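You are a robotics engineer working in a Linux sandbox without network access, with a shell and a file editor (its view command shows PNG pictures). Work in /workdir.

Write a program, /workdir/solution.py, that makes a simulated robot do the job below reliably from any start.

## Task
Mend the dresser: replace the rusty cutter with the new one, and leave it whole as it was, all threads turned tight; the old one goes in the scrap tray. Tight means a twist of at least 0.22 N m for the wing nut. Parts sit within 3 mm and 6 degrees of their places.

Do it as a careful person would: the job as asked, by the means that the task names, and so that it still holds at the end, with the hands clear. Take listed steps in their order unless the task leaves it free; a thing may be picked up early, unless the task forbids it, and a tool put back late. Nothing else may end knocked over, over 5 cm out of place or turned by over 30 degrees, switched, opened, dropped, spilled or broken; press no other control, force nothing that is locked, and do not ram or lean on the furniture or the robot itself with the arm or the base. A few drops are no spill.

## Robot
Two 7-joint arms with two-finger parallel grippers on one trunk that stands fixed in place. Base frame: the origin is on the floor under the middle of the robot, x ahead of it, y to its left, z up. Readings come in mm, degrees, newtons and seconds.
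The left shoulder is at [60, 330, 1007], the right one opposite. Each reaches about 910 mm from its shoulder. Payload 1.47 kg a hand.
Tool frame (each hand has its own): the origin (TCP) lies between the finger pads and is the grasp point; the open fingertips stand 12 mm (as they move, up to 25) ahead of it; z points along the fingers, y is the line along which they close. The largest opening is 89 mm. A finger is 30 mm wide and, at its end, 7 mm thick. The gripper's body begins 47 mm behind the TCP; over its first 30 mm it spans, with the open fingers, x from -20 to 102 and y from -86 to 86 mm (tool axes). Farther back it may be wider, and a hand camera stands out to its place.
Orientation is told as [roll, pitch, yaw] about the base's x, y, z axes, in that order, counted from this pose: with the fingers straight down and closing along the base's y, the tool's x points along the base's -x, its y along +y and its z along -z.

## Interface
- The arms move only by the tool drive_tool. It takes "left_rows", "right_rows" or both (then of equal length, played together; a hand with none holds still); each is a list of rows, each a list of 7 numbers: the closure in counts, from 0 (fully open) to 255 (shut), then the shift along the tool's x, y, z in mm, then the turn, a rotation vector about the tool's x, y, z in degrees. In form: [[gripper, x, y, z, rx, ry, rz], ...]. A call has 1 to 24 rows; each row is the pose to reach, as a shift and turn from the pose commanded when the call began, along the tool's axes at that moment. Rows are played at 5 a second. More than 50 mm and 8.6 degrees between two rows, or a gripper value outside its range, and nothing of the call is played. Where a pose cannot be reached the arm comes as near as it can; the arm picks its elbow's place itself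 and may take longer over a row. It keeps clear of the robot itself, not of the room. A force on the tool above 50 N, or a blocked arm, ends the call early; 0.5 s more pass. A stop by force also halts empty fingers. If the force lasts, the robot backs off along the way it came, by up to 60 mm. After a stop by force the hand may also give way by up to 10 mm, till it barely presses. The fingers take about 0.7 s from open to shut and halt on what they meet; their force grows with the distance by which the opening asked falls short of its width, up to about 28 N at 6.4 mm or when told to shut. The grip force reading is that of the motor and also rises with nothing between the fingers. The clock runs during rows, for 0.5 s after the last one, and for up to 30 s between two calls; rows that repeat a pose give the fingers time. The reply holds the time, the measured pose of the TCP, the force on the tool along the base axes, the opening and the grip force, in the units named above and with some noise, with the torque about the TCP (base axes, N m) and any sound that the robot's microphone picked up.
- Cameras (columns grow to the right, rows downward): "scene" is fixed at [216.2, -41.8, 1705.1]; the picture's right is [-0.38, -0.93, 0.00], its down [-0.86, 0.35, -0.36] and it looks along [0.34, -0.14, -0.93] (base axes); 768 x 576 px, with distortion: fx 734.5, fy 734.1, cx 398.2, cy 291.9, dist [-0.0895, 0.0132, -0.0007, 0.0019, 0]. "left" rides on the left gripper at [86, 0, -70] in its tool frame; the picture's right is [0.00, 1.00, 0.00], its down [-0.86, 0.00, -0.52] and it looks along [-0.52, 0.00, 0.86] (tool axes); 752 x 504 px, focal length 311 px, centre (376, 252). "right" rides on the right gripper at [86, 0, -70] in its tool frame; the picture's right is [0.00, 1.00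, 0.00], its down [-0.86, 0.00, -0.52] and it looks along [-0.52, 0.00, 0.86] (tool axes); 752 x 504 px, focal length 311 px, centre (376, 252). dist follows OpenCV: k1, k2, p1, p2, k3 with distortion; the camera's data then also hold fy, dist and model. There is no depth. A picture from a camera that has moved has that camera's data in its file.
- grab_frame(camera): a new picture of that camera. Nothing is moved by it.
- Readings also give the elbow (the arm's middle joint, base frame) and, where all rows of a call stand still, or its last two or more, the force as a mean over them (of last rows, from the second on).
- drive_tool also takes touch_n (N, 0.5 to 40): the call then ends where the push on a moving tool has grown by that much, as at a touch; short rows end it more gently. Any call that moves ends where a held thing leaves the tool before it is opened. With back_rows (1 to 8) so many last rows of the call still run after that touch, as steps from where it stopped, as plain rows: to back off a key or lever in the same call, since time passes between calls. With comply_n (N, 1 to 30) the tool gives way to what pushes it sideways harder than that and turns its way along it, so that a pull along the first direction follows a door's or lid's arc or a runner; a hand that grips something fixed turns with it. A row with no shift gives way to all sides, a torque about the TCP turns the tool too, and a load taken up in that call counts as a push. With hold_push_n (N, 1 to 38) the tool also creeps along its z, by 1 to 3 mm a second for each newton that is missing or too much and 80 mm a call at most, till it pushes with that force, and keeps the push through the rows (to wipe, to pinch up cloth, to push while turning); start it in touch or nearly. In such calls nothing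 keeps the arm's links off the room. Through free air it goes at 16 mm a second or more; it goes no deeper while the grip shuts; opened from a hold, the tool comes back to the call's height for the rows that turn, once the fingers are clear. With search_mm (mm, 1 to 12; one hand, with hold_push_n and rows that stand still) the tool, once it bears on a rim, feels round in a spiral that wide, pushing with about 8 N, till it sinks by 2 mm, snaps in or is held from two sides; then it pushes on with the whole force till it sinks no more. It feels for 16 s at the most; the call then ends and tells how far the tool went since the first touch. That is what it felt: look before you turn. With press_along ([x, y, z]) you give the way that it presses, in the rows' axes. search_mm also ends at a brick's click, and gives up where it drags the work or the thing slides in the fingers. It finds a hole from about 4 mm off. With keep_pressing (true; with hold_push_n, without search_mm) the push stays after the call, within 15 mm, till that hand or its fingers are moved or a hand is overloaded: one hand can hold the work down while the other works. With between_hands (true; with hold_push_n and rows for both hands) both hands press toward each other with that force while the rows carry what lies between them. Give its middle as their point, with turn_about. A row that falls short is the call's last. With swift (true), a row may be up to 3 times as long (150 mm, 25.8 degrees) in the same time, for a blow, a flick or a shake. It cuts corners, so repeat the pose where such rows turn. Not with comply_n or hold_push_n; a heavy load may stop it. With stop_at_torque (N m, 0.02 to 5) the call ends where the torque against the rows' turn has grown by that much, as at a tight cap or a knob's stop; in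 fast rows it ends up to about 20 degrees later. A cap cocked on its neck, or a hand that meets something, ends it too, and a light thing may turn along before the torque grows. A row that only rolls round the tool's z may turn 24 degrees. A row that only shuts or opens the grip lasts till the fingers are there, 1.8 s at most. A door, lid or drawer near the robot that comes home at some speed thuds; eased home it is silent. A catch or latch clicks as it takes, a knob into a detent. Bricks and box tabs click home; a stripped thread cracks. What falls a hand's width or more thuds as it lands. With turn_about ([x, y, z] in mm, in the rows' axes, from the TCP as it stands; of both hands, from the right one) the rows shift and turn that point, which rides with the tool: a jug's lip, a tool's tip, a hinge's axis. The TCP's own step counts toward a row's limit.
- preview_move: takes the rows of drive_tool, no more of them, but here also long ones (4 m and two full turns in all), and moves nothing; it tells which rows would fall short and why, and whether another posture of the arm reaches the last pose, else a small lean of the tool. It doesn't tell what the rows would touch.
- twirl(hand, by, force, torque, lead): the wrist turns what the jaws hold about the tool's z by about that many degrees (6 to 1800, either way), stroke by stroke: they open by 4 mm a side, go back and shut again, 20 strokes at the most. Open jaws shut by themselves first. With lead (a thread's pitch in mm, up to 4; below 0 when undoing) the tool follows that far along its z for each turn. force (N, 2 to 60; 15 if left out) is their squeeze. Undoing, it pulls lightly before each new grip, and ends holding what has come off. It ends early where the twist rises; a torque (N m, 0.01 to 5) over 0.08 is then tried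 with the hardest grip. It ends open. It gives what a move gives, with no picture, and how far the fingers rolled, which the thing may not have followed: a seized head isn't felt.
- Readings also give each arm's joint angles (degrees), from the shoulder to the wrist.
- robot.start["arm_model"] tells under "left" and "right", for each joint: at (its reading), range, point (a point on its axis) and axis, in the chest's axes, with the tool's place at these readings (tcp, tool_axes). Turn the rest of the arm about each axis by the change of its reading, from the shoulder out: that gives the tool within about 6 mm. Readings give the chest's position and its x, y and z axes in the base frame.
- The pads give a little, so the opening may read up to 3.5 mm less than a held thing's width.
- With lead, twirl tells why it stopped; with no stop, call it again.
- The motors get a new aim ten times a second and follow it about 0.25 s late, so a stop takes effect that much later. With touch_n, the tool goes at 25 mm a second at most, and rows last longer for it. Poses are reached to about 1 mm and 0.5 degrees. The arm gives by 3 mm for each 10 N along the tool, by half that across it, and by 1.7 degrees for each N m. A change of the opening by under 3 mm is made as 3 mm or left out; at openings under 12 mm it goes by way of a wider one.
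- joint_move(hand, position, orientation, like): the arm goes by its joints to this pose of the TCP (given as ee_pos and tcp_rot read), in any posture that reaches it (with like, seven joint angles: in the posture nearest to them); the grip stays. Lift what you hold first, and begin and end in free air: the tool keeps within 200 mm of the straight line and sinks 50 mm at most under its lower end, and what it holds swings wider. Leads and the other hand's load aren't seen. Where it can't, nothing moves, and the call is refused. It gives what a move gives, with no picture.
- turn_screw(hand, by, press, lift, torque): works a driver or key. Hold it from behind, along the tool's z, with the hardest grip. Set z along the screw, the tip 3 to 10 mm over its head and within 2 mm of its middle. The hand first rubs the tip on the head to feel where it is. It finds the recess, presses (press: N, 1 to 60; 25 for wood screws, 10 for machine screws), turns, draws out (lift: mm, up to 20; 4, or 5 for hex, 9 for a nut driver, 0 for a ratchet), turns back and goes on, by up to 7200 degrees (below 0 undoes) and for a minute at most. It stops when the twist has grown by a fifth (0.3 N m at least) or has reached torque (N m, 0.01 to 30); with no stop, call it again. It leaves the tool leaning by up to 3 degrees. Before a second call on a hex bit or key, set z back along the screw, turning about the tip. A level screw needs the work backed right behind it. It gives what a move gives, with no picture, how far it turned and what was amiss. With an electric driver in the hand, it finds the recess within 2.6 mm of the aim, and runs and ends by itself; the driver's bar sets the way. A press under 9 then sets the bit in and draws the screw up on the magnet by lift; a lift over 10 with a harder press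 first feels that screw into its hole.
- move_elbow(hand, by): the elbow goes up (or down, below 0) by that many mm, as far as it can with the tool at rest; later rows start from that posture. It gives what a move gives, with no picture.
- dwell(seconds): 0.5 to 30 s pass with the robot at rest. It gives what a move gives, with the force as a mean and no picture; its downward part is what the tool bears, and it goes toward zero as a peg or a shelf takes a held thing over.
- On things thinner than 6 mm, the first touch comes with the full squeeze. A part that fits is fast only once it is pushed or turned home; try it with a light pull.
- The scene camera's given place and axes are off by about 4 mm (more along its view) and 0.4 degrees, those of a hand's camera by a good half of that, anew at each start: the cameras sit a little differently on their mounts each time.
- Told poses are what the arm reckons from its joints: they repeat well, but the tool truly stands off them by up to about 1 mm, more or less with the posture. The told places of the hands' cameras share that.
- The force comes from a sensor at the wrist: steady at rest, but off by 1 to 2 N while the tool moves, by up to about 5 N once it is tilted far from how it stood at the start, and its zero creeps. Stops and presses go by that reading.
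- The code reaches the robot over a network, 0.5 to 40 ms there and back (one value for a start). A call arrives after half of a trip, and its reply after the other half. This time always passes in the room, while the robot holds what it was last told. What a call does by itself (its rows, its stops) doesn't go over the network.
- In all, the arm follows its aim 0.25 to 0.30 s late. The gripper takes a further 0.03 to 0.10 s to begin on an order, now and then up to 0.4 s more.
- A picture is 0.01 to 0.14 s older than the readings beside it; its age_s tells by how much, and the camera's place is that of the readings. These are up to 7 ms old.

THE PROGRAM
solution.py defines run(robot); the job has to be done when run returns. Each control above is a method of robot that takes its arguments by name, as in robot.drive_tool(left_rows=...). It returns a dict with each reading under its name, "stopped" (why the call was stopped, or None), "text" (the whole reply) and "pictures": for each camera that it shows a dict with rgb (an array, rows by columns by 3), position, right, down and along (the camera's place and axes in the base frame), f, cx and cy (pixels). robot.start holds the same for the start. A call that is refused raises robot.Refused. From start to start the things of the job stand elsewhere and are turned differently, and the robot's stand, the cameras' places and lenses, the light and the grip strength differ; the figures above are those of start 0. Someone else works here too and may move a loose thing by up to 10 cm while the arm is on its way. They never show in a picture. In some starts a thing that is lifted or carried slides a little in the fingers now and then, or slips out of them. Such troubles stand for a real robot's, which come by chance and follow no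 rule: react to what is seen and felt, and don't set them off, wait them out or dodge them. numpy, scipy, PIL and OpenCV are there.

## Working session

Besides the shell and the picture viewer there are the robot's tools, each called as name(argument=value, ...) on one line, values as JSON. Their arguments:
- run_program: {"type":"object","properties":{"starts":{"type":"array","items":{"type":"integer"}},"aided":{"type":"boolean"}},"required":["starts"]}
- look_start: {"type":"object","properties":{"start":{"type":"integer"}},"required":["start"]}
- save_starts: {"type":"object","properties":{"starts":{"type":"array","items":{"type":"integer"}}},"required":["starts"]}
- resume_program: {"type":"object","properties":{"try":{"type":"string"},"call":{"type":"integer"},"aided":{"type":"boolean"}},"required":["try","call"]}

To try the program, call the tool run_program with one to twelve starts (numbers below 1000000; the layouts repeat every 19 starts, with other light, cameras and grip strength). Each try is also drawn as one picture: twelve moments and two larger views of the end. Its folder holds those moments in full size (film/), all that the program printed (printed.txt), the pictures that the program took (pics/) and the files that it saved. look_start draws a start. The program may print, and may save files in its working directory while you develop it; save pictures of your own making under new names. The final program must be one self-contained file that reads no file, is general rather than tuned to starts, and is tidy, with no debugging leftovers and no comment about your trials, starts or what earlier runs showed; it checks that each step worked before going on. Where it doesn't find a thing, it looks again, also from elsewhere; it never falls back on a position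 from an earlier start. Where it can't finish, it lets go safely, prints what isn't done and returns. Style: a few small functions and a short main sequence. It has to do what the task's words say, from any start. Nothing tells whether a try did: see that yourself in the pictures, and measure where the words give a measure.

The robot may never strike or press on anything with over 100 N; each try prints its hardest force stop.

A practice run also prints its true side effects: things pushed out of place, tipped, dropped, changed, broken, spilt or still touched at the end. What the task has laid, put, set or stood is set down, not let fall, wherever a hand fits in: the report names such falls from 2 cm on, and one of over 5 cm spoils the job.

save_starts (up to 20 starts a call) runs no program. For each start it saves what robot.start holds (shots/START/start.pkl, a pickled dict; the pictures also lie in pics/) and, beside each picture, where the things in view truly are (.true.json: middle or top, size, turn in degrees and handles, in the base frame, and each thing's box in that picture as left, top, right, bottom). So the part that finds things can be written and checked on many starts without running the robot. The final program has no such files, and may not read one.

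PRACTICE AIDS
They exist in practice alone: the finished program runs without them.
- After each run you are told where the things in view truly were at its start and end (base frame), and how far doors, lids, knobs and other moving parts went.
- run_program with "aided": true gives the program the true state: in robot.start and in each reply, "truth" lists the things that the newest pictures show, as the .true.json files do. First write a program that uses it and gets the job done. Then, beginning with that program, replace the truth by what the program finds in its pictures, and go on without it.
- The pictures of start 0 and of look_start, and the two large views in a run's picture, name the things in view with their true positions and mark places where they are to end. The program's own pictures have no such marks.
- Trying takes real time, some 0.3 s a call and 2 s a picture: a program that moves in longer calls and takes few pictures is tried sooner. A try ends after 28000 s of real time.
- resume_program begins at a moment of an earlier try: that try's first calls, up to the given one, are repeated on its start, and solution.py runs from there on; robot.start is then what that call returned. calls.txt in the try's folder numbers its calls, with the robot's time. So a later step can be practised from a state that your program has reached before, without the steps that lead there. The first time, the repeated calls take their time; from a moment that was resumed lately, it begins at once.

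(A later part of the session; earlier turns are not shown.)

```bash
cd /workdir; ls; ls dev; wc -l dev/main.py; sed -n 1,330p dev/main.py
```

```text
dev
pics
runs
shots
solution.py
start0
base.py
base2.py
cal.pkl
cal2.pkl
cols.py
ds.py
dv.py
e1.py
e2.py
e3.py
e4.py
e5.py
e6.py
e7.py
e8.py
hooks.py
inject.py
kin.py
lg.py
main.py
main_v1.py
main_v2.py
main_v3.py
main_v4.py
ortho.py
show.py
t1.py
t10.py
t11.py
t12.py
t13.py
t14.py
t15.py
t2.py
t20.py
t21.py
t3.py
t4.py
t5.py
t6.py
t7.py
t8.py
t9.py
vis.py
vis2.py
x1.py
x2.py
1213 dev/main.py
"""Mend the dresser: swap its rusty cutter for the new one. Lengths are in mm, angles in degrees.

The right hand does the work. Things are found by laying models of their edges on its camera's pictures.
"""
from dataclasses import dataclass
from functools import cached_property, lru_cache

import cv2
import numpy as np
from numpy.linalg import inv, norm
from scipy import ndimage
from scipy.optimize import least_squares
from scipy.spatial import ConvexHull
from scipy.spatial.transform import Rotation


class Setback(Exception):
    """A step did not work and may be tried again."""


# ---------------------------------------------------------------- poses

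def frame(at=(0, 0, 0), yaw=0., pitch=0., roll=0.):
    pose = np.eye(4)
    pose[:3, :3] = Rotation.from_euler("xyz", [roll, pitch, yaw], degrees=True).as_matrix()
    pose[:3, 3] = at
    return pose


def motion(six):
    """The pose that a shift and a rotation vector lead to."""
    pose = frame(six[:3])
    pose[:3, :3] = Rotation.from_rotvec(six[3:], degrees=True).as_matrix()
    return pose


def between(start, end):
    """The shift and rotation vector from one pose to another, in the first one's axes."""
    change = inv(start) @ end
    return np.r_[change[:3, 3], Rotation.from_matrix(change[:3, :3]).as_rotvec(degrees=True)]


def steps(start, end, pace):
    """The poses along the straight way, at most pace mm and 6 degrees apart."""
    move = between(start, end)
    count = int(max(norm(move[:3]) / pace, norm(move[3:]) / 6)) + 1
    return [start @ motion(move * n / count) for n in range(1, count + 1)]


def put(pose, points):
    return np.asarray(points) @ pose[:3, :3].T + pose[:3, 3]


def apart(one, other):
    return norm((one - other)[:3, 3])


def raised(pose, by):
    return frame((0, 0, by)) @ pose


def yaw_of(pose):
    return np.degrees(np.arctan2(pose[1, 0], pose[0, 0]))


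def wrap(angle):
    return (angle + 180) % 360 - 180


def grid(reach, gap):
    ticks = np.arange(-(reach // gap), reach // gap + 1) * gap
    return np.array([(x, y, 0) for x in ticks for y in ticks])


def best(matches):
    """The (score, pose) pair with the highest score."""
    return max([(0, None), *matches], key=lambda pair: pair[0])


# ---------------------------------------------------------------- shapes

class Shape:
    """Convex bodies, given by their corners. Only the drawn ones have edges to look for."""

    def __init__(self, drawn, plain=(), gap=1.5):
        self.bodies = [np.array(body, float) for body in (*drawn, *plain)]
        hulls = [ConvexHull(body) for body in self.bodies]
        faces = [np.unique(hull.equations.round(6), axis=0) for hull in hulls]
        self.faces, self.firsts = np.vstack(faces), np.cumsum([0] + [len(f) for f in faces[:-1]])
        self.corners, self.middle = np.vstack(self.bodies), self.bodies[0].mean(0)
        self.inner = np.vstack([.7 * body + .3 * body.mean(0) for body in self.bodies[:3] if np.ptp(body[:, 2]) > 1])
        self.edges = np.array([edge for hull in hulls[:len(drawn)] for edge in self.along(hull, gap)])

    @staticmethod
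    def along(hull, gap):
        """Points along the hull's edges, each with its direction and the normals of the faces that meet there."""
        for (face, corner), other in np.ndenumerate(hull.neighbors):
            sides = hull.equations[[face, other], :3]
            if face < other and sides[0] @ sides[1] < .9999:
                a, b = hull.points[np.delete(hull.simplices[face], corner)]
                count = round(norm(b - a) / gap)
                yield from ([a + (b - a) * (n + .5) / count, (b - a) / norm(b - a), *sides] for n in range(count))

    def hides(self, eye, points):
        slope = (points - eye) @ self.faces[:, :3].T + 1e-9
        cut = -(self.faces @ np.r_[eye, 1] + .15) / slope
        enters = np.maximum.reduceat(np.where(slope < 0, cut, 0), self.firsts, 1)
        leaves = np.minimum.reduceat(np.where(slope > 0, cut, 1), self.firsts, 1)
        return (enters < leaves.clip(max=1)).any(1)

    def distance(self, points):
        return np.maximum.reduceat(points @ self.faces[:, :3].T + self.faces[:, 3], self.firsts, 1).min(1)


def prism(outline, low, high):
    return [(x, y, z) for x, y, *_ in outline for z in (low, high)]


def circle(radius, x=0., y=0., count=20):
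    return [(x + radius * np.cos(a), y + radius * np.sin(a)) for a in np.arange(count) * 2 * np.pi / count]


def oblong(back, front, half, corner=0.):
    return [p for x in (back + corner, front - corner) for y in (corner - half, half - corner)
            for p in (circle(corner, x, y) if corner else [(x, y)])]


def ring(radius, z, x=0.):
    return prism(circle(radius, x, count=12), z - .02, z + .02)


def tip_reach(opening):
    """How far the fingertips stand ahead of the TCP."""
    return np.interp(opening, [0, 22, 44, 67, 89], [24.5, 25.3, 23.8, 19.7, 12.3])


def fingers(opening):
    """The fingers and their links, in the tool frame."""
    tip, half = tip_reach(opening), opening / 2
    links = [[(half, tip), (half + 8, tip), (half, tip - 42), (half + 15, tip - 22), (half + 18, tip - 42)],
             [(half + 2, tip - 40), (half + 22, tip - 30), (15, -60), (86, -50)]]
    return [[(x, side * y, z) for y, z in link for x in (-16, 16)] for link in links for side in (-1, 1)]


@lru_cache(None)
def hand_points(opening):
    """Points along the edges of fingers, camera and wrist, in the tool frame."""
    camera, wrist = prism(oblong(20, 102, 25), -77, -47), prism(circle(45, count=6), -280, -120)
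    return Shape([*fingers(opening), camera, wrist], gap=8).edges[:, 0]


def cutter(tip):
    """A cutter whose teeth end that wide."""
    tooth = [(13, -2.4, 0), (13, 2.4, 0), (19.4 - tip / 6, tip / 2, 0), (19.4 - tip / 6, -tip / 2, 0)]
    teeth = [prism(put(frame(yaw=22.5 * n + 11.25), tooth), 16.8, 19.2) for n in range(16)]
    return Shape([prism(circle(13.4), 0, 20), ring(4.7, 20), *teeth], [prism(circle(17), 1, 16.5)], gap=2)


@dataclass(eq=False)
class Part:
    name: str
    shape: Shape
    colour: str
    size: float          # across the patch of colour that it shows
    period: float        # the turn after which it looks the same
    sure: float          # the least score of a true match
    seat: tuple = None   # its place in the dresser's frame
    width: float = 0     # between the pads in the grip that suits mounting, which closes along its y
    length: float = 0    # between the pads when they close along its x
    waist: float = 0     # the height at which it has that length
    tips: float = 0      # the fingertips' height over its foot in a grip
    rolls: tuple = ()    # the turns about its x at which it can lie on its side
    walls: Shape = None

    @property
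    def round(self):
        return self.period < 90

    def turns(self, roll=0):
        return np.arange(0, 360 if roll else self.period, 6 if self.size > 60 else 7.5)

    def roll(self, pose):
        """The way of resting that is nearest to that pose: 0 for upright."""
        return min((0, *self.rolls), key=lambda roll: abs(np.cos(np.radians(roll)) - pose[2, 2]))

    def foot(self, pose):
        """The point under its waist that is level with its lowest corner."""
        return np.r_[put(pose, (0, 0, self.waist))[:2], put(pose, self.shape.corners)[:, 2].min()]

    def resting(self, spot, yaw, roll=0):
        turned = frame(yaw=yaw, roll=roll)
        return frame(spot - self.foot(turned)) @ turned


WINGS = [[(side * r, y, z) for r, z in ((8, 2), (21, 12), (21, 20), (14, 21), (8, 10)) for y in (-2.2, 2.2)]
         for side in (-1, 1)]
NUT = Part("wing nut", Shape([prism(circle(8.5), 0, 10), *WINGS, ring(4.6, 10)]), "gold", size=24, period=180,
           sure=.3, seat=(0, 0, 0), width=17, length=42, waist=16, tips=2, rolls=(90, 121))
PLATE = Part("side plate", Shape([prism(oblong(-34, 34, 15), 0, 8), ring(4.6, 8, 18), ring(3.6, 8, -22.5)]), "red",
             size=50, period=360, sure=.45, seat=(-18, 0, -8), width=30, length=68, waist=4, tips=1.5, rolls=(90,))
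OLD, NEW = (Part(name, cutter(tip), colour, size=36, period=22.5, sure=.17, seat=(0, 0, -28),
                 width=38, length=38, waist=10, tips=3.5, rolls=(90,))
            for name, tip, colour in (("rusty cutter", 2.4, "rust"), ("new cutter", 0, "grey")))
DRUM = Shape([prism(circle(17), 1, 19)])
TRAY = Part("scrap tray",
            Shape([prism(oblong(-55, 55, 50, 10), 0, 28), prism(oblong(-52.5, 52.5, 47.5, 8), 27.98, 28.02)], gap=3),
            "grey", size=100, period=180, sure=.47,
            walls=Shape([], [put(frame(yaw=yaw), prism(oblong(far - 3, far, 105 - far), 0, 28))
                             for yaw, far in ((0, 55), (90, 50), (180, 55), (270, 50))]))

# The dresser's frame lies on the stud's axis, on top of the side plate; its x points away from the handle.
STAND, STUD_TOP, THREAD_TOP, PITCH, TRAY_FLOOR = 72, 15, 7.5, 1.25, 4
POSTS = [prism(oblong(-52, -29, 15), -28, -8), prism(circle(4, count=12), -28, STUD_TOP),
         prism(circle(3, -40.5, count=10), -8, 3)]
HANDLE = [prism(oblong(-52, 16, 15, 8), -36, -28), prism(oblong(-200, -52, 13), -36, -12),
          prism(oblong(-195, 25, 24), -STAND, -36)]
BODY = Shape(POSTS, HANDLE)
WHOLE = Shape([put(frame(part.seat), body) for part in (PLATE, NUT) for body in part.shape.bodies] + POSTS,
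              HANDLE + [prism(circle(17), -28, -8)])


# ---------------------------------------------------------------- seeing

def sample(image, pixels):
    pixels = np.asarray(pixels, np.float32)
    values = cv2.remap(image, pixels.reshape(-1, pixels.shape[-2], 2), None, cv2.INTER_LINEAR)
    return values.reshape(pixels.shape[:-1] + image.shape[2:])


def ramp(value, zero, one):
    return np.clip((value - zero) / (one - zero), 0, 1).astype(np.float32)


def doubled(normals):
    """Directions at twice their angle, so that an edge's two sides count alike."""
    return np.c_[normals[:, 0] ** 2 - normals[:, 1] ** 2, 2 * normals[:, 0] * normals[:, 1]]


class View:
    """A picture from the hand's camera. All views share mount, which corrects its told place, and the wood's tint."""

    def __init__(self, picture, tool, opening, mount, wood):
        self.tool, self.mount, self.wood, self.masks = tool, mount, wood, {}
        self.fingers = (Shape([], fingers(opening)), tool)
        self.told = np.eye(4)
        self.told[:3] = np.array([picture[key] for key in ("right", "down", "along", "position")]).T
        self.lens = np.array([[picture["f"], 0, picture["cx"] - .5],
                              [0, picture.get("fy", picture["f"]), picture["cy"] - .5], [0, 0, 1]])
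        rgb = np.asarray(picture["rgb"], np.float32)
        if np.any(picture.get("dist")):
            rgb = cv2.undistort(rgb, self.lens, np.array(picture["dist"], float))
        rgb = cv2.GaussianBlur(rgb, (0, 0), .6)
        self.light, self.tint = rgb.mean(2), np.log((rgb[..., [0, 2]] + 4) / (rgb[..., [1]] + 4))
        layers = np.dstack([np.log(self.light + 15), cv2.GaussianBlur(self.tint, (0, 0), .6)])
        dx, dy = (cv2.Scharr(layers, -1, *order) / 32 for order in ((1, 0), (0, 1)))
        self.edges = np.dstack([(dx * dx - dy * dy).sum(2), (2 * dx * dy).sum(2)])
        self.lines = self.edges / ((dx * dx + dy * dy).sum(2, keepdims=True) + .04 ** 2)

    @property
    def camera(self):
        return self.told @ motion(self.mount)

    @cached_property
    def corners(self):
        """How dense with corners the picture is at each pixel, from 0 to 1."""
        return ramp(np.sqrt(cv2.cornerMinEigenVal(np.log(self.light + 15), 5).clip(min=0)), .02, .09)

    def pixels(self, points):
        rays = put(inv(self.camera), points) @ self.lens.T
        return rays[..., :2] / rays[..., 2:].clip(min=1)

    def on_level(self, pixel, z):
        camera = self.camera
        ray = camera[:3, :3] @ inv(self.lens) @ np.r_[pixel, 1]
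        return camera[:3, 3] + ray * (z - camera[2, 3]) / min(ray[2], -1e-3)

    def colour(self, name):
        """How much each pixel looks like that colour, from 0 to 1."""
        key = name, *self.wood
        if key not in self.masks:
            red, blue = np.moveaxis(self.tint - self.wood, 2, 0)
            warm = red + .6 * blue
            limits = {"red": [(red, .3, .5), (blue, -.45, -.3)],
                      "gold": [(blue, -.25, -.45), (red, .6, .45)],
                      "rust": [(warm, .06, .16), (red, .75, .55), (blue, -.45, -.3)],
                      "grey": [(blue - red, .08, .22)],
                      "wood": [(blue - red, .2, .14), (warm, .12, .08), (blue, -.4, -.3)]}[name]
            self.masks[key] = np.prod([ramp(*limit) for limit in limits + [(self.light, 8, 20)]], 0)
        return self.masks[key]

    def shows(self, points, others):
        """Which points lie in the picture and behind neither the fingers nor the other (shape, pose) pairs."""
        pixels, eye = self.pixels(points), self.camera[:3, 3]
        shown = np.all((pixels > 4) & (pixels < np.array(self.light.shape[::-1]) - 8), 1)
        for shape, pose in [self.fingers, *others]:
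            shown[shown] = ~shape.hides(put(inv(pose), eye), put(inv(pose), points[shown]))
        return shown

    def outline(self, shape, pose, others):
        """Points on a thing's visible edges, with their pixels and their normals in the picture."""
        front = (shape.edges[:, 2:] * (put(inv(pose), self.camera[:3, 3]) - shape.edges[:, :1])).sum(2) > 0
        sharp = (shape.edges[:, 2] * shape.edges[:, 3]).sum(1) < .5
        edges = shape.edges[(front[:, 0] != front[:, 1]) | (front[:, 0] & sharp)]
        edges = edges[self.shows(put(pose, edges[:, 0]), [(shape, pose), *others])]
        points = put(pose, edges[:, 0])
        pixels = self.pixels(points)
        along = self.pixels(put(pose, edges[:, 0] + .1 * edges[:, 1])) - pixels
        return points, pixels, along[:, ::-1] * [1, -1] / (norm(along, axis=1, keepdims=True) + 1e-9)

    def uncovered(self, others=()):
        """The mask of pixels in which neither the fingers nor the other things stand."""
        mask = np.ones(self.light.shape, np.uint8)
        for shape, pose in [self.fingers, *others]:
            for body in shape.bodies:
                corners = self.pixels(put(pose, body)).clip(-9e3, 9e3).astype(np.int32)
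                cv2.fillConvexPoly(mask, cv2.convexHull(corners), 0)
        return cv2.erode(mask, np.ones((7, 7), np.uint8))


def blobs(mask, size):
    """The pixels at which the mask has patches of about that size, the clearest first."""
    blob = cv2.GaussianBlur(mask, (0, 0), size / 3) - cv2.GaussianBlur(mask, (0, 0), size / 1.5)
    rows, columns = np.nonzero((blob >= ndimage.maximum_filter(blob, int(size))) & (blob > .02))
    return np.c_[columns, rows][np.argsort(-blob[rows, columns])]


def scan(view, shape, pose, others=(), colour=None, shifts=np.zeros((1, 3))):
    """The score and pose of the shift at which a thing's edges and colour match the view best."""
    points, pixels, normals = view.outline(shape, pose, others)
    if len(points) < 30:
```

```bash
cd /workdir; sed -n 330,760p dev/main.py
```

```text
    if len(points) < 30:
        return -1., pose
    some, middle = np.linspace(0, len(points) - 1, 150).astype(int), points.mean(0)
    moves = (view.pixels(middle + shifts) - view.pixels(middle))[:, None]
    score = (sample(view.lines, pixels[some] + moves) * doubled(normals[some])).sum(2).mean(1)
    if colour:
        inner = put(pose, shape.inner)
        inner = inner[view.shows(inner, others)]
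        score += .5 * (sample(view.colour(colour), view.pixels(inner) + moves).mean(1) if len(inner) else 0) - .5
    return score.max(), frame(shifts[score.argmax()]) @ pose


def edge_misses(view, pixels, normals, width):
    """How far the picture's nearest edge lies from each pixel along its normal, and what weight that has."""
    offsets = np.linspace(-2.5, 2.5, 21) * width
    edge = sample(view.edges, pixels[:, None] + offsets[:, None] * normals[:, None]) * doubled(normals)[:, None]
    pull = edge.sum(2).clip(min=0) ** 1.5 * np.exp(-(offsets / width) ** 2) + 1e-12
    miss, strength = pull @ offsets / pull.sum(1), pull.max(1) ** (2 / 3)
    return miss, strength / (strength + .05 ** 2) / (width ** 2 + 4 * miss ** 2)


def fit(view, shape, pose, others, give, axes=np.eye(4)):
    """Shift and turn a thing till its edges lie on the view's; give is its leeway along and about the axes."""
    pivot = axes.copy()
    pivot[:3, 3] = put(pose, shape.middle)
    firmness, change, now = (np.array(give) + 1e-6) ** -2., np.zeros(6), pose
    for width in np.r_[np.geomspace(2.5, .9, 8), .9, .9]:
        points, pixels, normals = view.outline(shape, now, others)
        if len(points) < 30:
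            break
        miss, weight = edge_misses(view, pixels, normals, width)
        slope = np.stack([((view.pixels(points + d / 10) - pixels) * normals).sum(1) * 10 for d in np.eye(3)], 1)
        rows = np.hstack([slope @ axes[:3, :3], np.radians(np.cross(points - pivot[:3, 3], slope)) @ axes[:3, :3]])
        stiffness = rows.T * weight @ rows + np.diag(firmness)
        change += np.linalg.solve(stiffness, rows.T @ (weight * miss) - firmness * change)
        now = pivot @ motion(change) @ inv(pivot) @ pose
    return now


def match_teeth(view, guesses, shifts, others):
    """The best match of a cutter on its side: its rows of teeth make a patch full of corners, with few round it."""
    teeth = np.array([(x, y, z) for x, y in circle(18, count=36) for z in (2, 6, 10, 14, 18)])
    halo = np.array([(x, 0, 10 + z) for x in np.arange(-24, 25, 4) for z in np.arange(-20, 21, 4)
                     if abs(x) > 22 or abs(z) > 18])
    free, found = view.uncovered(others), []
    for pose in guesses:
        facing = teeth[~DRUM.hides(put(inv(pose), view.camera[:3, 3]), teeth)]
        moves = (view.pixels(pose[:3, 3] + shifts) - view.pixels(pose[:3, 3]))[:, None]
        inside, outside = (sample(np.where(free, view.corners, unknown), view.pixels(put(pose, points)) + moves).mean(1)
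                           for points, unknown in ((facing, .5), (halo, 0)))
        found.append(((inside - outside).max() - .6, frame(shifts[(inside - outside).argmax()]) @ pose))
    return best(found)


def match(view, part, guesses, shifts, others, give=(5, 5, 0, 0, 0, 10), axes=np.eye(4)):
    """The score and pose of the part's best match near any of the guessed poses."""
    if part.round and part.roll(guesses[0]):
        return match_teeth(view, guesses, shifts, others)
    rough = sorted((scan(view, part.shape, pose, others, part.colour, shifts) for pose in guesses), key=lambda m: -m[0])
    fine = [fit(view, part.shape, pose, others, give, axes) for _, pose in rough[:3]]
    return best(scan(view, part.shape, pose, others, part.colour) for pose in fine)


def guess_dresser(views):
    """The score and pose at which a gold nut sits on the end of a long red body in all views."""
    body = [(x, y, 0) for x in (-48, -32, -26, 12) for y in (-10, 10)]
    body += [(x, y, -13) for x in range(-195, -55, 10) for y in (-7, 7)]
    beside = [(x, y, -13) for x in range(-190, 10, 25) for y in (-36, 36)] + [(-220, 0, -13), (40, 0, 0)]
    nut = [(0, -6.5, 10), (0, 6.5, 10), (16, 0, 18), (-16, 0, 18)]
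    turns, found = np.arange(0, 360, 3), []
    tests = [(np.array([put(frame(yaw=turn), points) for turn in turns]), colour, weight)
             for points, colour, weight in ((body, "red", 1), (beside, "red", -1), (nut, "gold", .4))]
    for view in views:
        for pixel in blobs(view.colour("gold"), 30)[:10]:
            places = np.array([view.on_level(pixel, z) - [0, 0, 9] for z in view.tool[2, 3] - np.arange(60, 450, 6)])
            score = sum(weight * sample(other.colour(colour), other.pixels(places[:, None, None] + points)).mean(2)
                        for other in views for points, colour, weight in tests) / len(views)
            place, turn = np.unravel_index(score.argmax(), score.shape)
            found.append((score.max(), frame(places[place], turns[turn])))
    return best(found)


def calibrate(views, pose, height_give):
    """The dresser's pose that suits the views, with those that show it; sets the camera's mount to suit them too."""
    marks, mount, seen = np.vstack([WHOLE.bodies[0], [(-20, 0, 20), (20, 0, 20)]]), views[0].mount, {}
    for view in views:
        place = fit(view, WHOLE, scan(view, WHOLE, pose, shifts=grid(24, 1))[1], (), [9, 9, 9, 1, 1, 5])
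        if scan(view, WHOLE, place)[0] > .45:
            seen[view] = view.pixels(put(place, marks))

    def misses(x):
        mount[:] = x[4:]
        offsets = [(view.pixels(put(frame(x[:3], x[3]), marks)) - pixels).ravel() for view, pixels in seen.items()]
        return np.concatenate(offsets + [x[4:] / [2.5, 2.5, 3, .25, .25, .25], [(x[2] - pose[2, 3]) / height_give]])

    result = least_squares(misses, np.r_[pose[:3, 3], yaw_of(pose), np.zeros(6)], loss="soft_l1", f_scale=2).x
    mount[:] = result[4:]
    return frame(result[:3], result[3]), list(seen)


class Chart:
    """The bench round a point: how far each place is from anything that is not bare wood, and from anything bulky."""
    CELL, SPAN = 3, 110

    def __init__(self, views, centre):
        self.centre = centre
        cells = centre + self.CELL * grid(self.SPAN, 1).reshape(2 * self.SPAN + 1, -1, 3)
        near = norm(cells - centre, axis=2) < 150
        views[0].wood[:] = np.median(np.vstack([sample(view.tint, view.pixels(cells))[near] for view in views]), 0)
        wood = np.max([sample(view.colour("wood") * view.uncovered(), view.pixels(cells)) for view in views], 0)
        patches, _ = ndimage.label(ndimage.binary_opening(ndimage.median_filter(wood, 5) > .5, iterations=2))
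        bare = patches == np.bincount(patches[near & (patches > 0)], minlength=1).argmax()
        bulky = ndimage.grey_opening(~bare, size=(45, 45), mode="constant")
        depth = ndimage.distance_transform_edt
        self.bare, self.open = (self.CELL * (depth(free) - depth(~free)) for free in (bare, ~bulky))

    def room(self, layer, points):
        cells = (np.atleast_2d(points) - self.centre)[:, :2] / self.CELL + self.SPAN
        return ndimage.map_coordinates(layer, cells.T, order=1, cval=-99)


# ---------------------------------------------------------------- moving

SHOULDER, REACH = (60, -330), 705
DOWN = frame(roll=180)       # the tool with its fingers down and its camera ahead
UNTURNED = frame(pitch=180)  # the tool at the robot's orientation [0, 0, 0]


def posture(tool):
    """Joint angles near which the right arm reaches that pose with its elbow up and inward."""
    x, y = tool[:2, 3] - SHOULDER
    far, bearing = np.hypot(x, y) - 500, np.degrees(np.arctan2(y, x))
    return [bearing - 112 - .27 * far, -45 - .05 * far, 99 + .22 * far, 103 - .245 * far, 40., 71., wrist(tool)]


def wrist(tool):
    """The last joint's angle in that posture."""
    x, y = tool[:2, 3] - SHOULDER
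    return wrap(np.degrees(np.arctan2(y, x)) + .05 * np.hypot(x, y) - 50 - yaw_of(tool))


def reachable(tool):
    return abs(wrist(tool)) < 158 and 230 < norm(tool[:2, 3] - SHOULDER) < REACH


class Hand:
    """One arm. aim is the pose that it was last told; part is what it holds, and grasp that part's pose in the tool."""

    def __init__(self, robot, side):
        self.robot, self.side, self.reply = robot, side, robot.start
        self.aim, self.closure, self.part, self.grasp = self.tool, 0, None, None
        self.mount, self.wood = np.zeros(6), np.float32([.15, -.2])

    def reading(self, name):
        return self.reply[f"{self.side}_{name}"]

    @property
    def tool(self):
        return frame(self.reading("ee_pos"), *self.reading("tcp_rot")[::-1]) @ UNTURNED

    @property
    def opening(self):
        return self.reading("opening")

    def look(self):
        picture = self.robot.grab_frame(camera=self.side)["pictures"][self.side]
        return View(picture, self.tool, self.opening, self.mount, self.wood)

    def check(self, may_stop=False):
        """Whether the last call was stopped; an unlooked-for stop or a lost part is a setback."""
        stopped = self.reply["stopped"]
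        if self.part and (self.opening < 5 or "left the tool" in (stopped or "")):
            raise Setback(f"the {self.part.name} slipped from the fingers")
        if stopped and not may_stop:
            raise Setback(stopped)
        return bool(stopped)

    def play(self, moves, **how):
        """Play shifts and turns along the tool's axes as rows; tells whether a touch or a twist ended them early."""
        rows = [[self.closure, *map(float, move)] for move in moves]
        self.reply = self.robot.drive_tool(**{f"{self.side}_rows": rows}, **how)
        way = np.linspace([np.zeros(6), *moves[:-1]], moves, 60).reshape(-1, 6)
        nearest = way[norm(way - between(self.aim, self.tool), axis=1).argmin()]
        self.aim = self.aim @ motion(nearest if self.reply["stopped"] else moves[-1])
        if "hold_push_n" in how:
            self.aim = self.tool
        return self.check(may_stop=bool(how))

    def follow(self, poses, **how):
        return any(self.play([between(self.aim, pose) for pose in poses[n:n + 24]], **how)
                   for n in range(0, len(poses), 24))

    def line(self, goal, pace, **how):
        return self.follow(steps(self.aim, goal, pace), **how)

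    def meets(self, goal, pace, push):
        """Go straight to the goal; tells whether something stood in the way, that is, was touched there twice."""
        for attempt in range(5):
            start = self.aim
            if not self.line(goal, pace, touch_n=push):
                return False
            if attempt and apart(start, self.aim) < 1.5:
                break
        return True

    def roll(self, by, rise=0., pace=22, rests=0, **how):
        move = np.array([0, 0, -rise, 0, 0, -by])
        return self.play([*np.linspace(0 * move, move, int(abs(by) // pace) + 2)[1:], *[move] * rests], **how)

    def travel(self, goal):
        orientation = Rotation.from_matrix((goal @ UNTURNED)[:3, :3]).as_euler("xyz", degrees=True)
        try:
            self.reply = self.robot.joint_move(hand=self.side, position=goal[:3, 3].tolist(),
                                               orientation=orientation.tolist(), like=list(map(float, posture(goal))))
        except self.robot.Refused:
            self.line(goal, 25)
        self.aim = goal if norm(between(self.tool, goal)) < 4 else self.tool
        self.check()

    def jaws(self, opening):
        closure = float(np.clip(255 * (1 - opening / 88.8), 0, 255))
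        if closure != self.closure:
            self.closure, self.part = closure, None
            self.play(np.zeros((2, 6)))


# ---------------------------------------------------------------- what is known of the bench

class Scene:
    """The dresser's pose, the bench's chart and each part's pose (None if lost).

    lost tells where a part was last known, fallen holds those that slipped, and snags the poses that met something.
    """

    def __init__(self, hand):
        self.hand, self.dresser, self.chart = hand, None, None
        self.at, self.lost, self.fallen, self.snags = {}, {}, set(), []

    @property
    def level(self):
        return self.dresser[2, 3] - STAND

    def pose_of(self, part):
        return self.hand.aim @ self.hand.grasp if part is self.hand.part else self.at[part]

    def others(self, *but):
        """All that is known to stand about or to be held, as (shape, pose) pairs."""
        return [(BODY, self.dresser)] + [(part.walls or part.shape, self.pose_of(part)) for part in self.at
                                         if self.pose_of(part) is not None and part not in but]

    def seat(self, part):
        return self.dresser @ frame(part.seat)

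    def on_stud(self, part):
        if part is TRAY or self.pose_of(part) is None:
            return False
        x, y, z = put(inv(self.dresser) @ self.pose_of(part), [-part.seat[0], 0, 0])
        return np.hypot(x, y) < 4 and z < STUD_TOP - 1

    def in_tray(self, point):
        return self.at[TRAY] is not None and np.all(abs(put(inv(self.at[TRAY]), point)[:2]) < (50, 45))

    def on_bench(self, point):
        return self.chart.room(self.chart.open, point) > 5 and norm(point[:2] - SHOULDER) < REACH + 50

    def floor(self, spot, part):
        """The point over that spot on the bench, or in the tray, at which the part would rest."""
        return np.r_[spot[:2], self.level + TRAY_FLOOR * (part is not TRAY and self.in_tray(spot))]

    def perch(self, spot, part):
        """The same, on top of whatever stands there or close by."""
        columns = self.floor(spot, part) + grid(6, 6)
        tops = [up + .5 for up in np.arange(.5, STAND) if self.clearance(columns + (0, 0, up), part).min() < 0]
        return self.floor(spot, part) + (0, 0, max(tops, default=0))

    def across(self):
        """The two tool poses at the stud that grip across the dresser; screwing on turns from the first one."""
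        return sorted((self.dresser @ frame(yaw=yaw) @ DOWN for yaw in (0, 180)), key=wrist)

    def lose(self, part):
        self.lost[part], self.at[part] = part.foot(self.pose_of(part)), None

    # ---- finding

    def align(self, view):
        """Take the dresser's place anew from a close view, since the arm's reckoning varies with its posture."""
        others = self.others()[1:]
        _, pose = scan(view, BODY, self.dresser, others, shifts=grid(3, .5))
        pose = fit(view, BODY, pose, others, (2, 2, 0, 0, 0, .3))
        if scan(view, BODY, pose, others)[0] > .68:
            self.dresser = pose

    def shown(self, view, part, pose):
        return view.shows(put(pose, part.shape.inner), self.others(part)).mean() > (.3 if part is TRAY else .55)

    def match_near(self, view, part, spot):
        """The part's best match near a spot on which it would rest; one that was lost may have fallen on its side."""
        shifts = grid(.3 * part.size, max(1, part.size / 40))
        return best(match(view, part, [part.resting(spot, yaw, roll) for yaw in part.turns(roll)], shifts,
                          self.others(part)) for roll in (0, *part.rolls * (part in self.lost)))

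    def match_on_stud(self, view, part):
        place = frame((*part.seat[:2], THREAD_TOP if part is NUT else part.seat[2]))
        guesses = [self.dresser @ frame(yaw=yaw) @ place for yaw in part.turns()]
        return match(view, part, guesses, grid(2, 1), self.others(part))

    def detect(self, view, part):
        """The part's best match anywhere in the view."""
        size = .85 * part.size * view.lens[0, 0] / (view.camera[2, 3] - self.level)
        pixels = blobs(view.colour(part.colour) * view.uncovered(self.others(part)), size)
        spots = [self.floor(view.on_level(pixel, self.level + part.shape.middle[2]), part) for pixel in pixels]
        spots = [spot for spot in spots if self.on_bench(spot)][:4]
        if part.seat and part in self.lost:
            spots.append(self.perch(self.lost[part], part))
        found = [self.match_near(view, part, spot) for spot in spots]
        found = [(score, pose) for score, pose in found
                 if score > 0 and self.shown(view, part, pose) and self.on_bench(pose[:3, 3])]
        if part.seat and part in self.lost:
            found.append(self.match_on_stud(view, part))
        return best(found)

    def track(self, view, part):
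        """The part's best match near its known pose."""
        pose = self.at[part]
        if part in self.lost:
            return self.match_near(view, part, part.foot(pose))
        guesses = [part.resting(part.foot(pose), yaw_of(pose) + yaw, part.roll(pose)) for yaw in (-7.5, 0, 7.5)]
        return match(view, part, guesses, grid(5, 1), self.others(part))

    def observe(self, view=None, parts=None):
        """Bring the places of the parts (of all loose ones, if none are named) up to date; gives those seen."""
        view, seen = view or self.hand.look(), []
        for part in [p for p in self.at if not self.on_stud(p) and p is not self.hand.part] if parts is None else parts:
            if self.at[part] is not None:
                if not self.shown(view, part, self.at[part]):
                    continue
                score, pose = self.track(view, part)
                if score < part.sure:
                    self.lose(part)
            if self.at[part] is None:
                score, pose = self.detect(view, part)
            if score >= part.sure:
                self.at[part] = pose
                seen.append(part)
        return seen

    # ---- planning

    def clearance(self, points, part):
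        """Each point's distance from all that is known but that part."""
        return np.min([shape.distance(put(inv(pose), points)) for shape, pose in self.others(part)], 0)

    def spots(self, gap):
        """Places on the bench round the dresser, with each one's distance from anything but the held part."""
        spots = put(self.dresser @ frame((-60, 0, -STAND)), grid(160, gap))
        rooms = [self.clearance(spots + [0, 0, 5], self.hand.part), self.chart.room(self.chart.bare, spots)]
        return spots, np.min(rooms + [norm((spots - snag[:3, 3])[:, :2], axis=1) for snag in self.snags], 0)

    def free_spot(self):
        """A place on the bare bench well away from everything, near the dresser and the robot if possible."""
        spots, room = self.spots(10)
        near, far = norm(spots - self.dresser[:3, 3], axis=1), norm(spots[:, :2] - SHOULDER, axis=1)
        return spots[np.argmax(room.clip(max=75) - .08 * near - .1 * far - (far - 640).clip(min=0))]

    def merit(self, tool, opening, part):
        """How well the hand fits in at that pose: below 0 where it would meet something, or did so before."""
        if not reachable(tool):
            return -99
        points = put(tool, hand_points(round(opening)))
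        hard = self.clearance(points, part).min()
        soft = (self.chart.room(self.chart.open, points) + .25 * (points[:, 2] - self.level)).min()
        snags = sum(12 / (1 + norm(between(snag, tool)[[0, 1, 5]] / 6) ** 2) for snag in self.snags)
        turn = abs(wrist(tool) - wrist(self.hand.aim))
        return min(hard, soft, 10) - 1 + min(soft, 30) / 30 - 10 * (hard < .5) - snags - turn / 300

    def alone(self, tool, opening, part):
        """Whether nothing but the part would be between the fingers."""
        gap = [(x, y, tip_reach(opening)) for x in (-15, 0, 15) for y in np.arange(-opening / 2, opening / 2, 2)]
        return self.clearance(put(tool, gap), part).min() > 0

    def grips(self, part, pose, aside):
        """The ways to grip a part from above, that far off its middle, each with its merit and its other virtues."""
        lies, foot, mounted = part.roll(pose), part.foot(pose), self.on_stud(part)
        tips = max(1.5, put(pose, (0, 0, part.waist))[2] - foot[2] - 9) if lies else part.tips
        for yaw in np.arange(0, 360, 7.5):
            tool = frame(foot, yaw_of(pose) + yaw) @ DOWN @ frame((aside, 0, 0))
            square = yaw % 180 == 90 if lies else part.round or yaw % 180 == 0
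            direct = square and not (lies or aside)
            x, y, _ = put(inv(tool) @ pose, part.shape.edges[:, 0]).T
            width = part.width if direct else 2 * abs(y[abs(x) < 15]).max()
            tool = raised(tool, tips + tip_reach(width))
            for opening in (width + 16, width + 6):
                if direct if mounted else width > 15 and self.alone(tool, opening, part):
                    virtue = 10 * direct + 5 * (square or yaw % 180 == 90) + (opening - width - abs(aside)) / 4
                    yield self.merit(tool, opening, part), virtue, (tool, opening, width, direct)

    def choose_grip(self, part, pose):
        """The tool pose, the opening to come down with, the width between the pads and whether it suits mounting."""
        options = [(-90, 0, None)]
        for aside in (0, -4, 4, -8, 8, -11, 11):
            options += self.grips(part, pose, aside)
            merit, _, grip = max(options, key=lambda option: option[0] + 3 * min(option[0], 5) + option[1])
            if merit > 5:
                break
        if grip is None:
            raise Setback(f"the fingers do not fit round the {part.name}")
        return grip

    def placing(self, spot, yaws=range(0, 360, 15)):
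        """The roomiest tool pose, with any of these yaws to the dresser, that has the held part rest on the spot."""
        hand = self.hand
        tools = [frame(spot, yaw_of(self.dresser) + yaw) @ DOWN for yaw in yaws]
        tools = [frame(spot - hand.part.foot(tool @ hand.grasp)) @ tool for tool in tools]
        return max(tools, key=lambda tool: self.merit(tool, hand.opening + 12, hand.part))

    def headroom(self, tool, margin):
        """The lowest pose over that one at which the hand and its load keep that far from everything."""
        part, grasp = self.hand.part, self.hand.grasp
        load = put(grasp, np.vstack([part.shape.edges[::2, 0], part.shape.inner]))
        points = np.vstack([hand_points(round(self.hand.opening)), load])
        tool = raised(tool, self.level + LOW - part.foot(tool @ grasp)[2])
        while (gap := self.clearance(put(tool, points), part).min()) < margin:
            tool = raised(tool, max(2, margin - gap))
        return tool

    def route(self, goal):
        """The poses by which to reach the goal: near anything bulky, the hand turns at the end that has more room."""
        start = self.hand.aim
        here, there = self.chart.room(self.chart.open, [start[:3, 3], goal[:3, 3]])
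        tight, roomy = (start, goal) if here < there else (goal, start)
        return [frame(roomy[:3, 3] - tight[:3, 3]) @ tight, goal] if min(here, there) < 70 else [goal]
```

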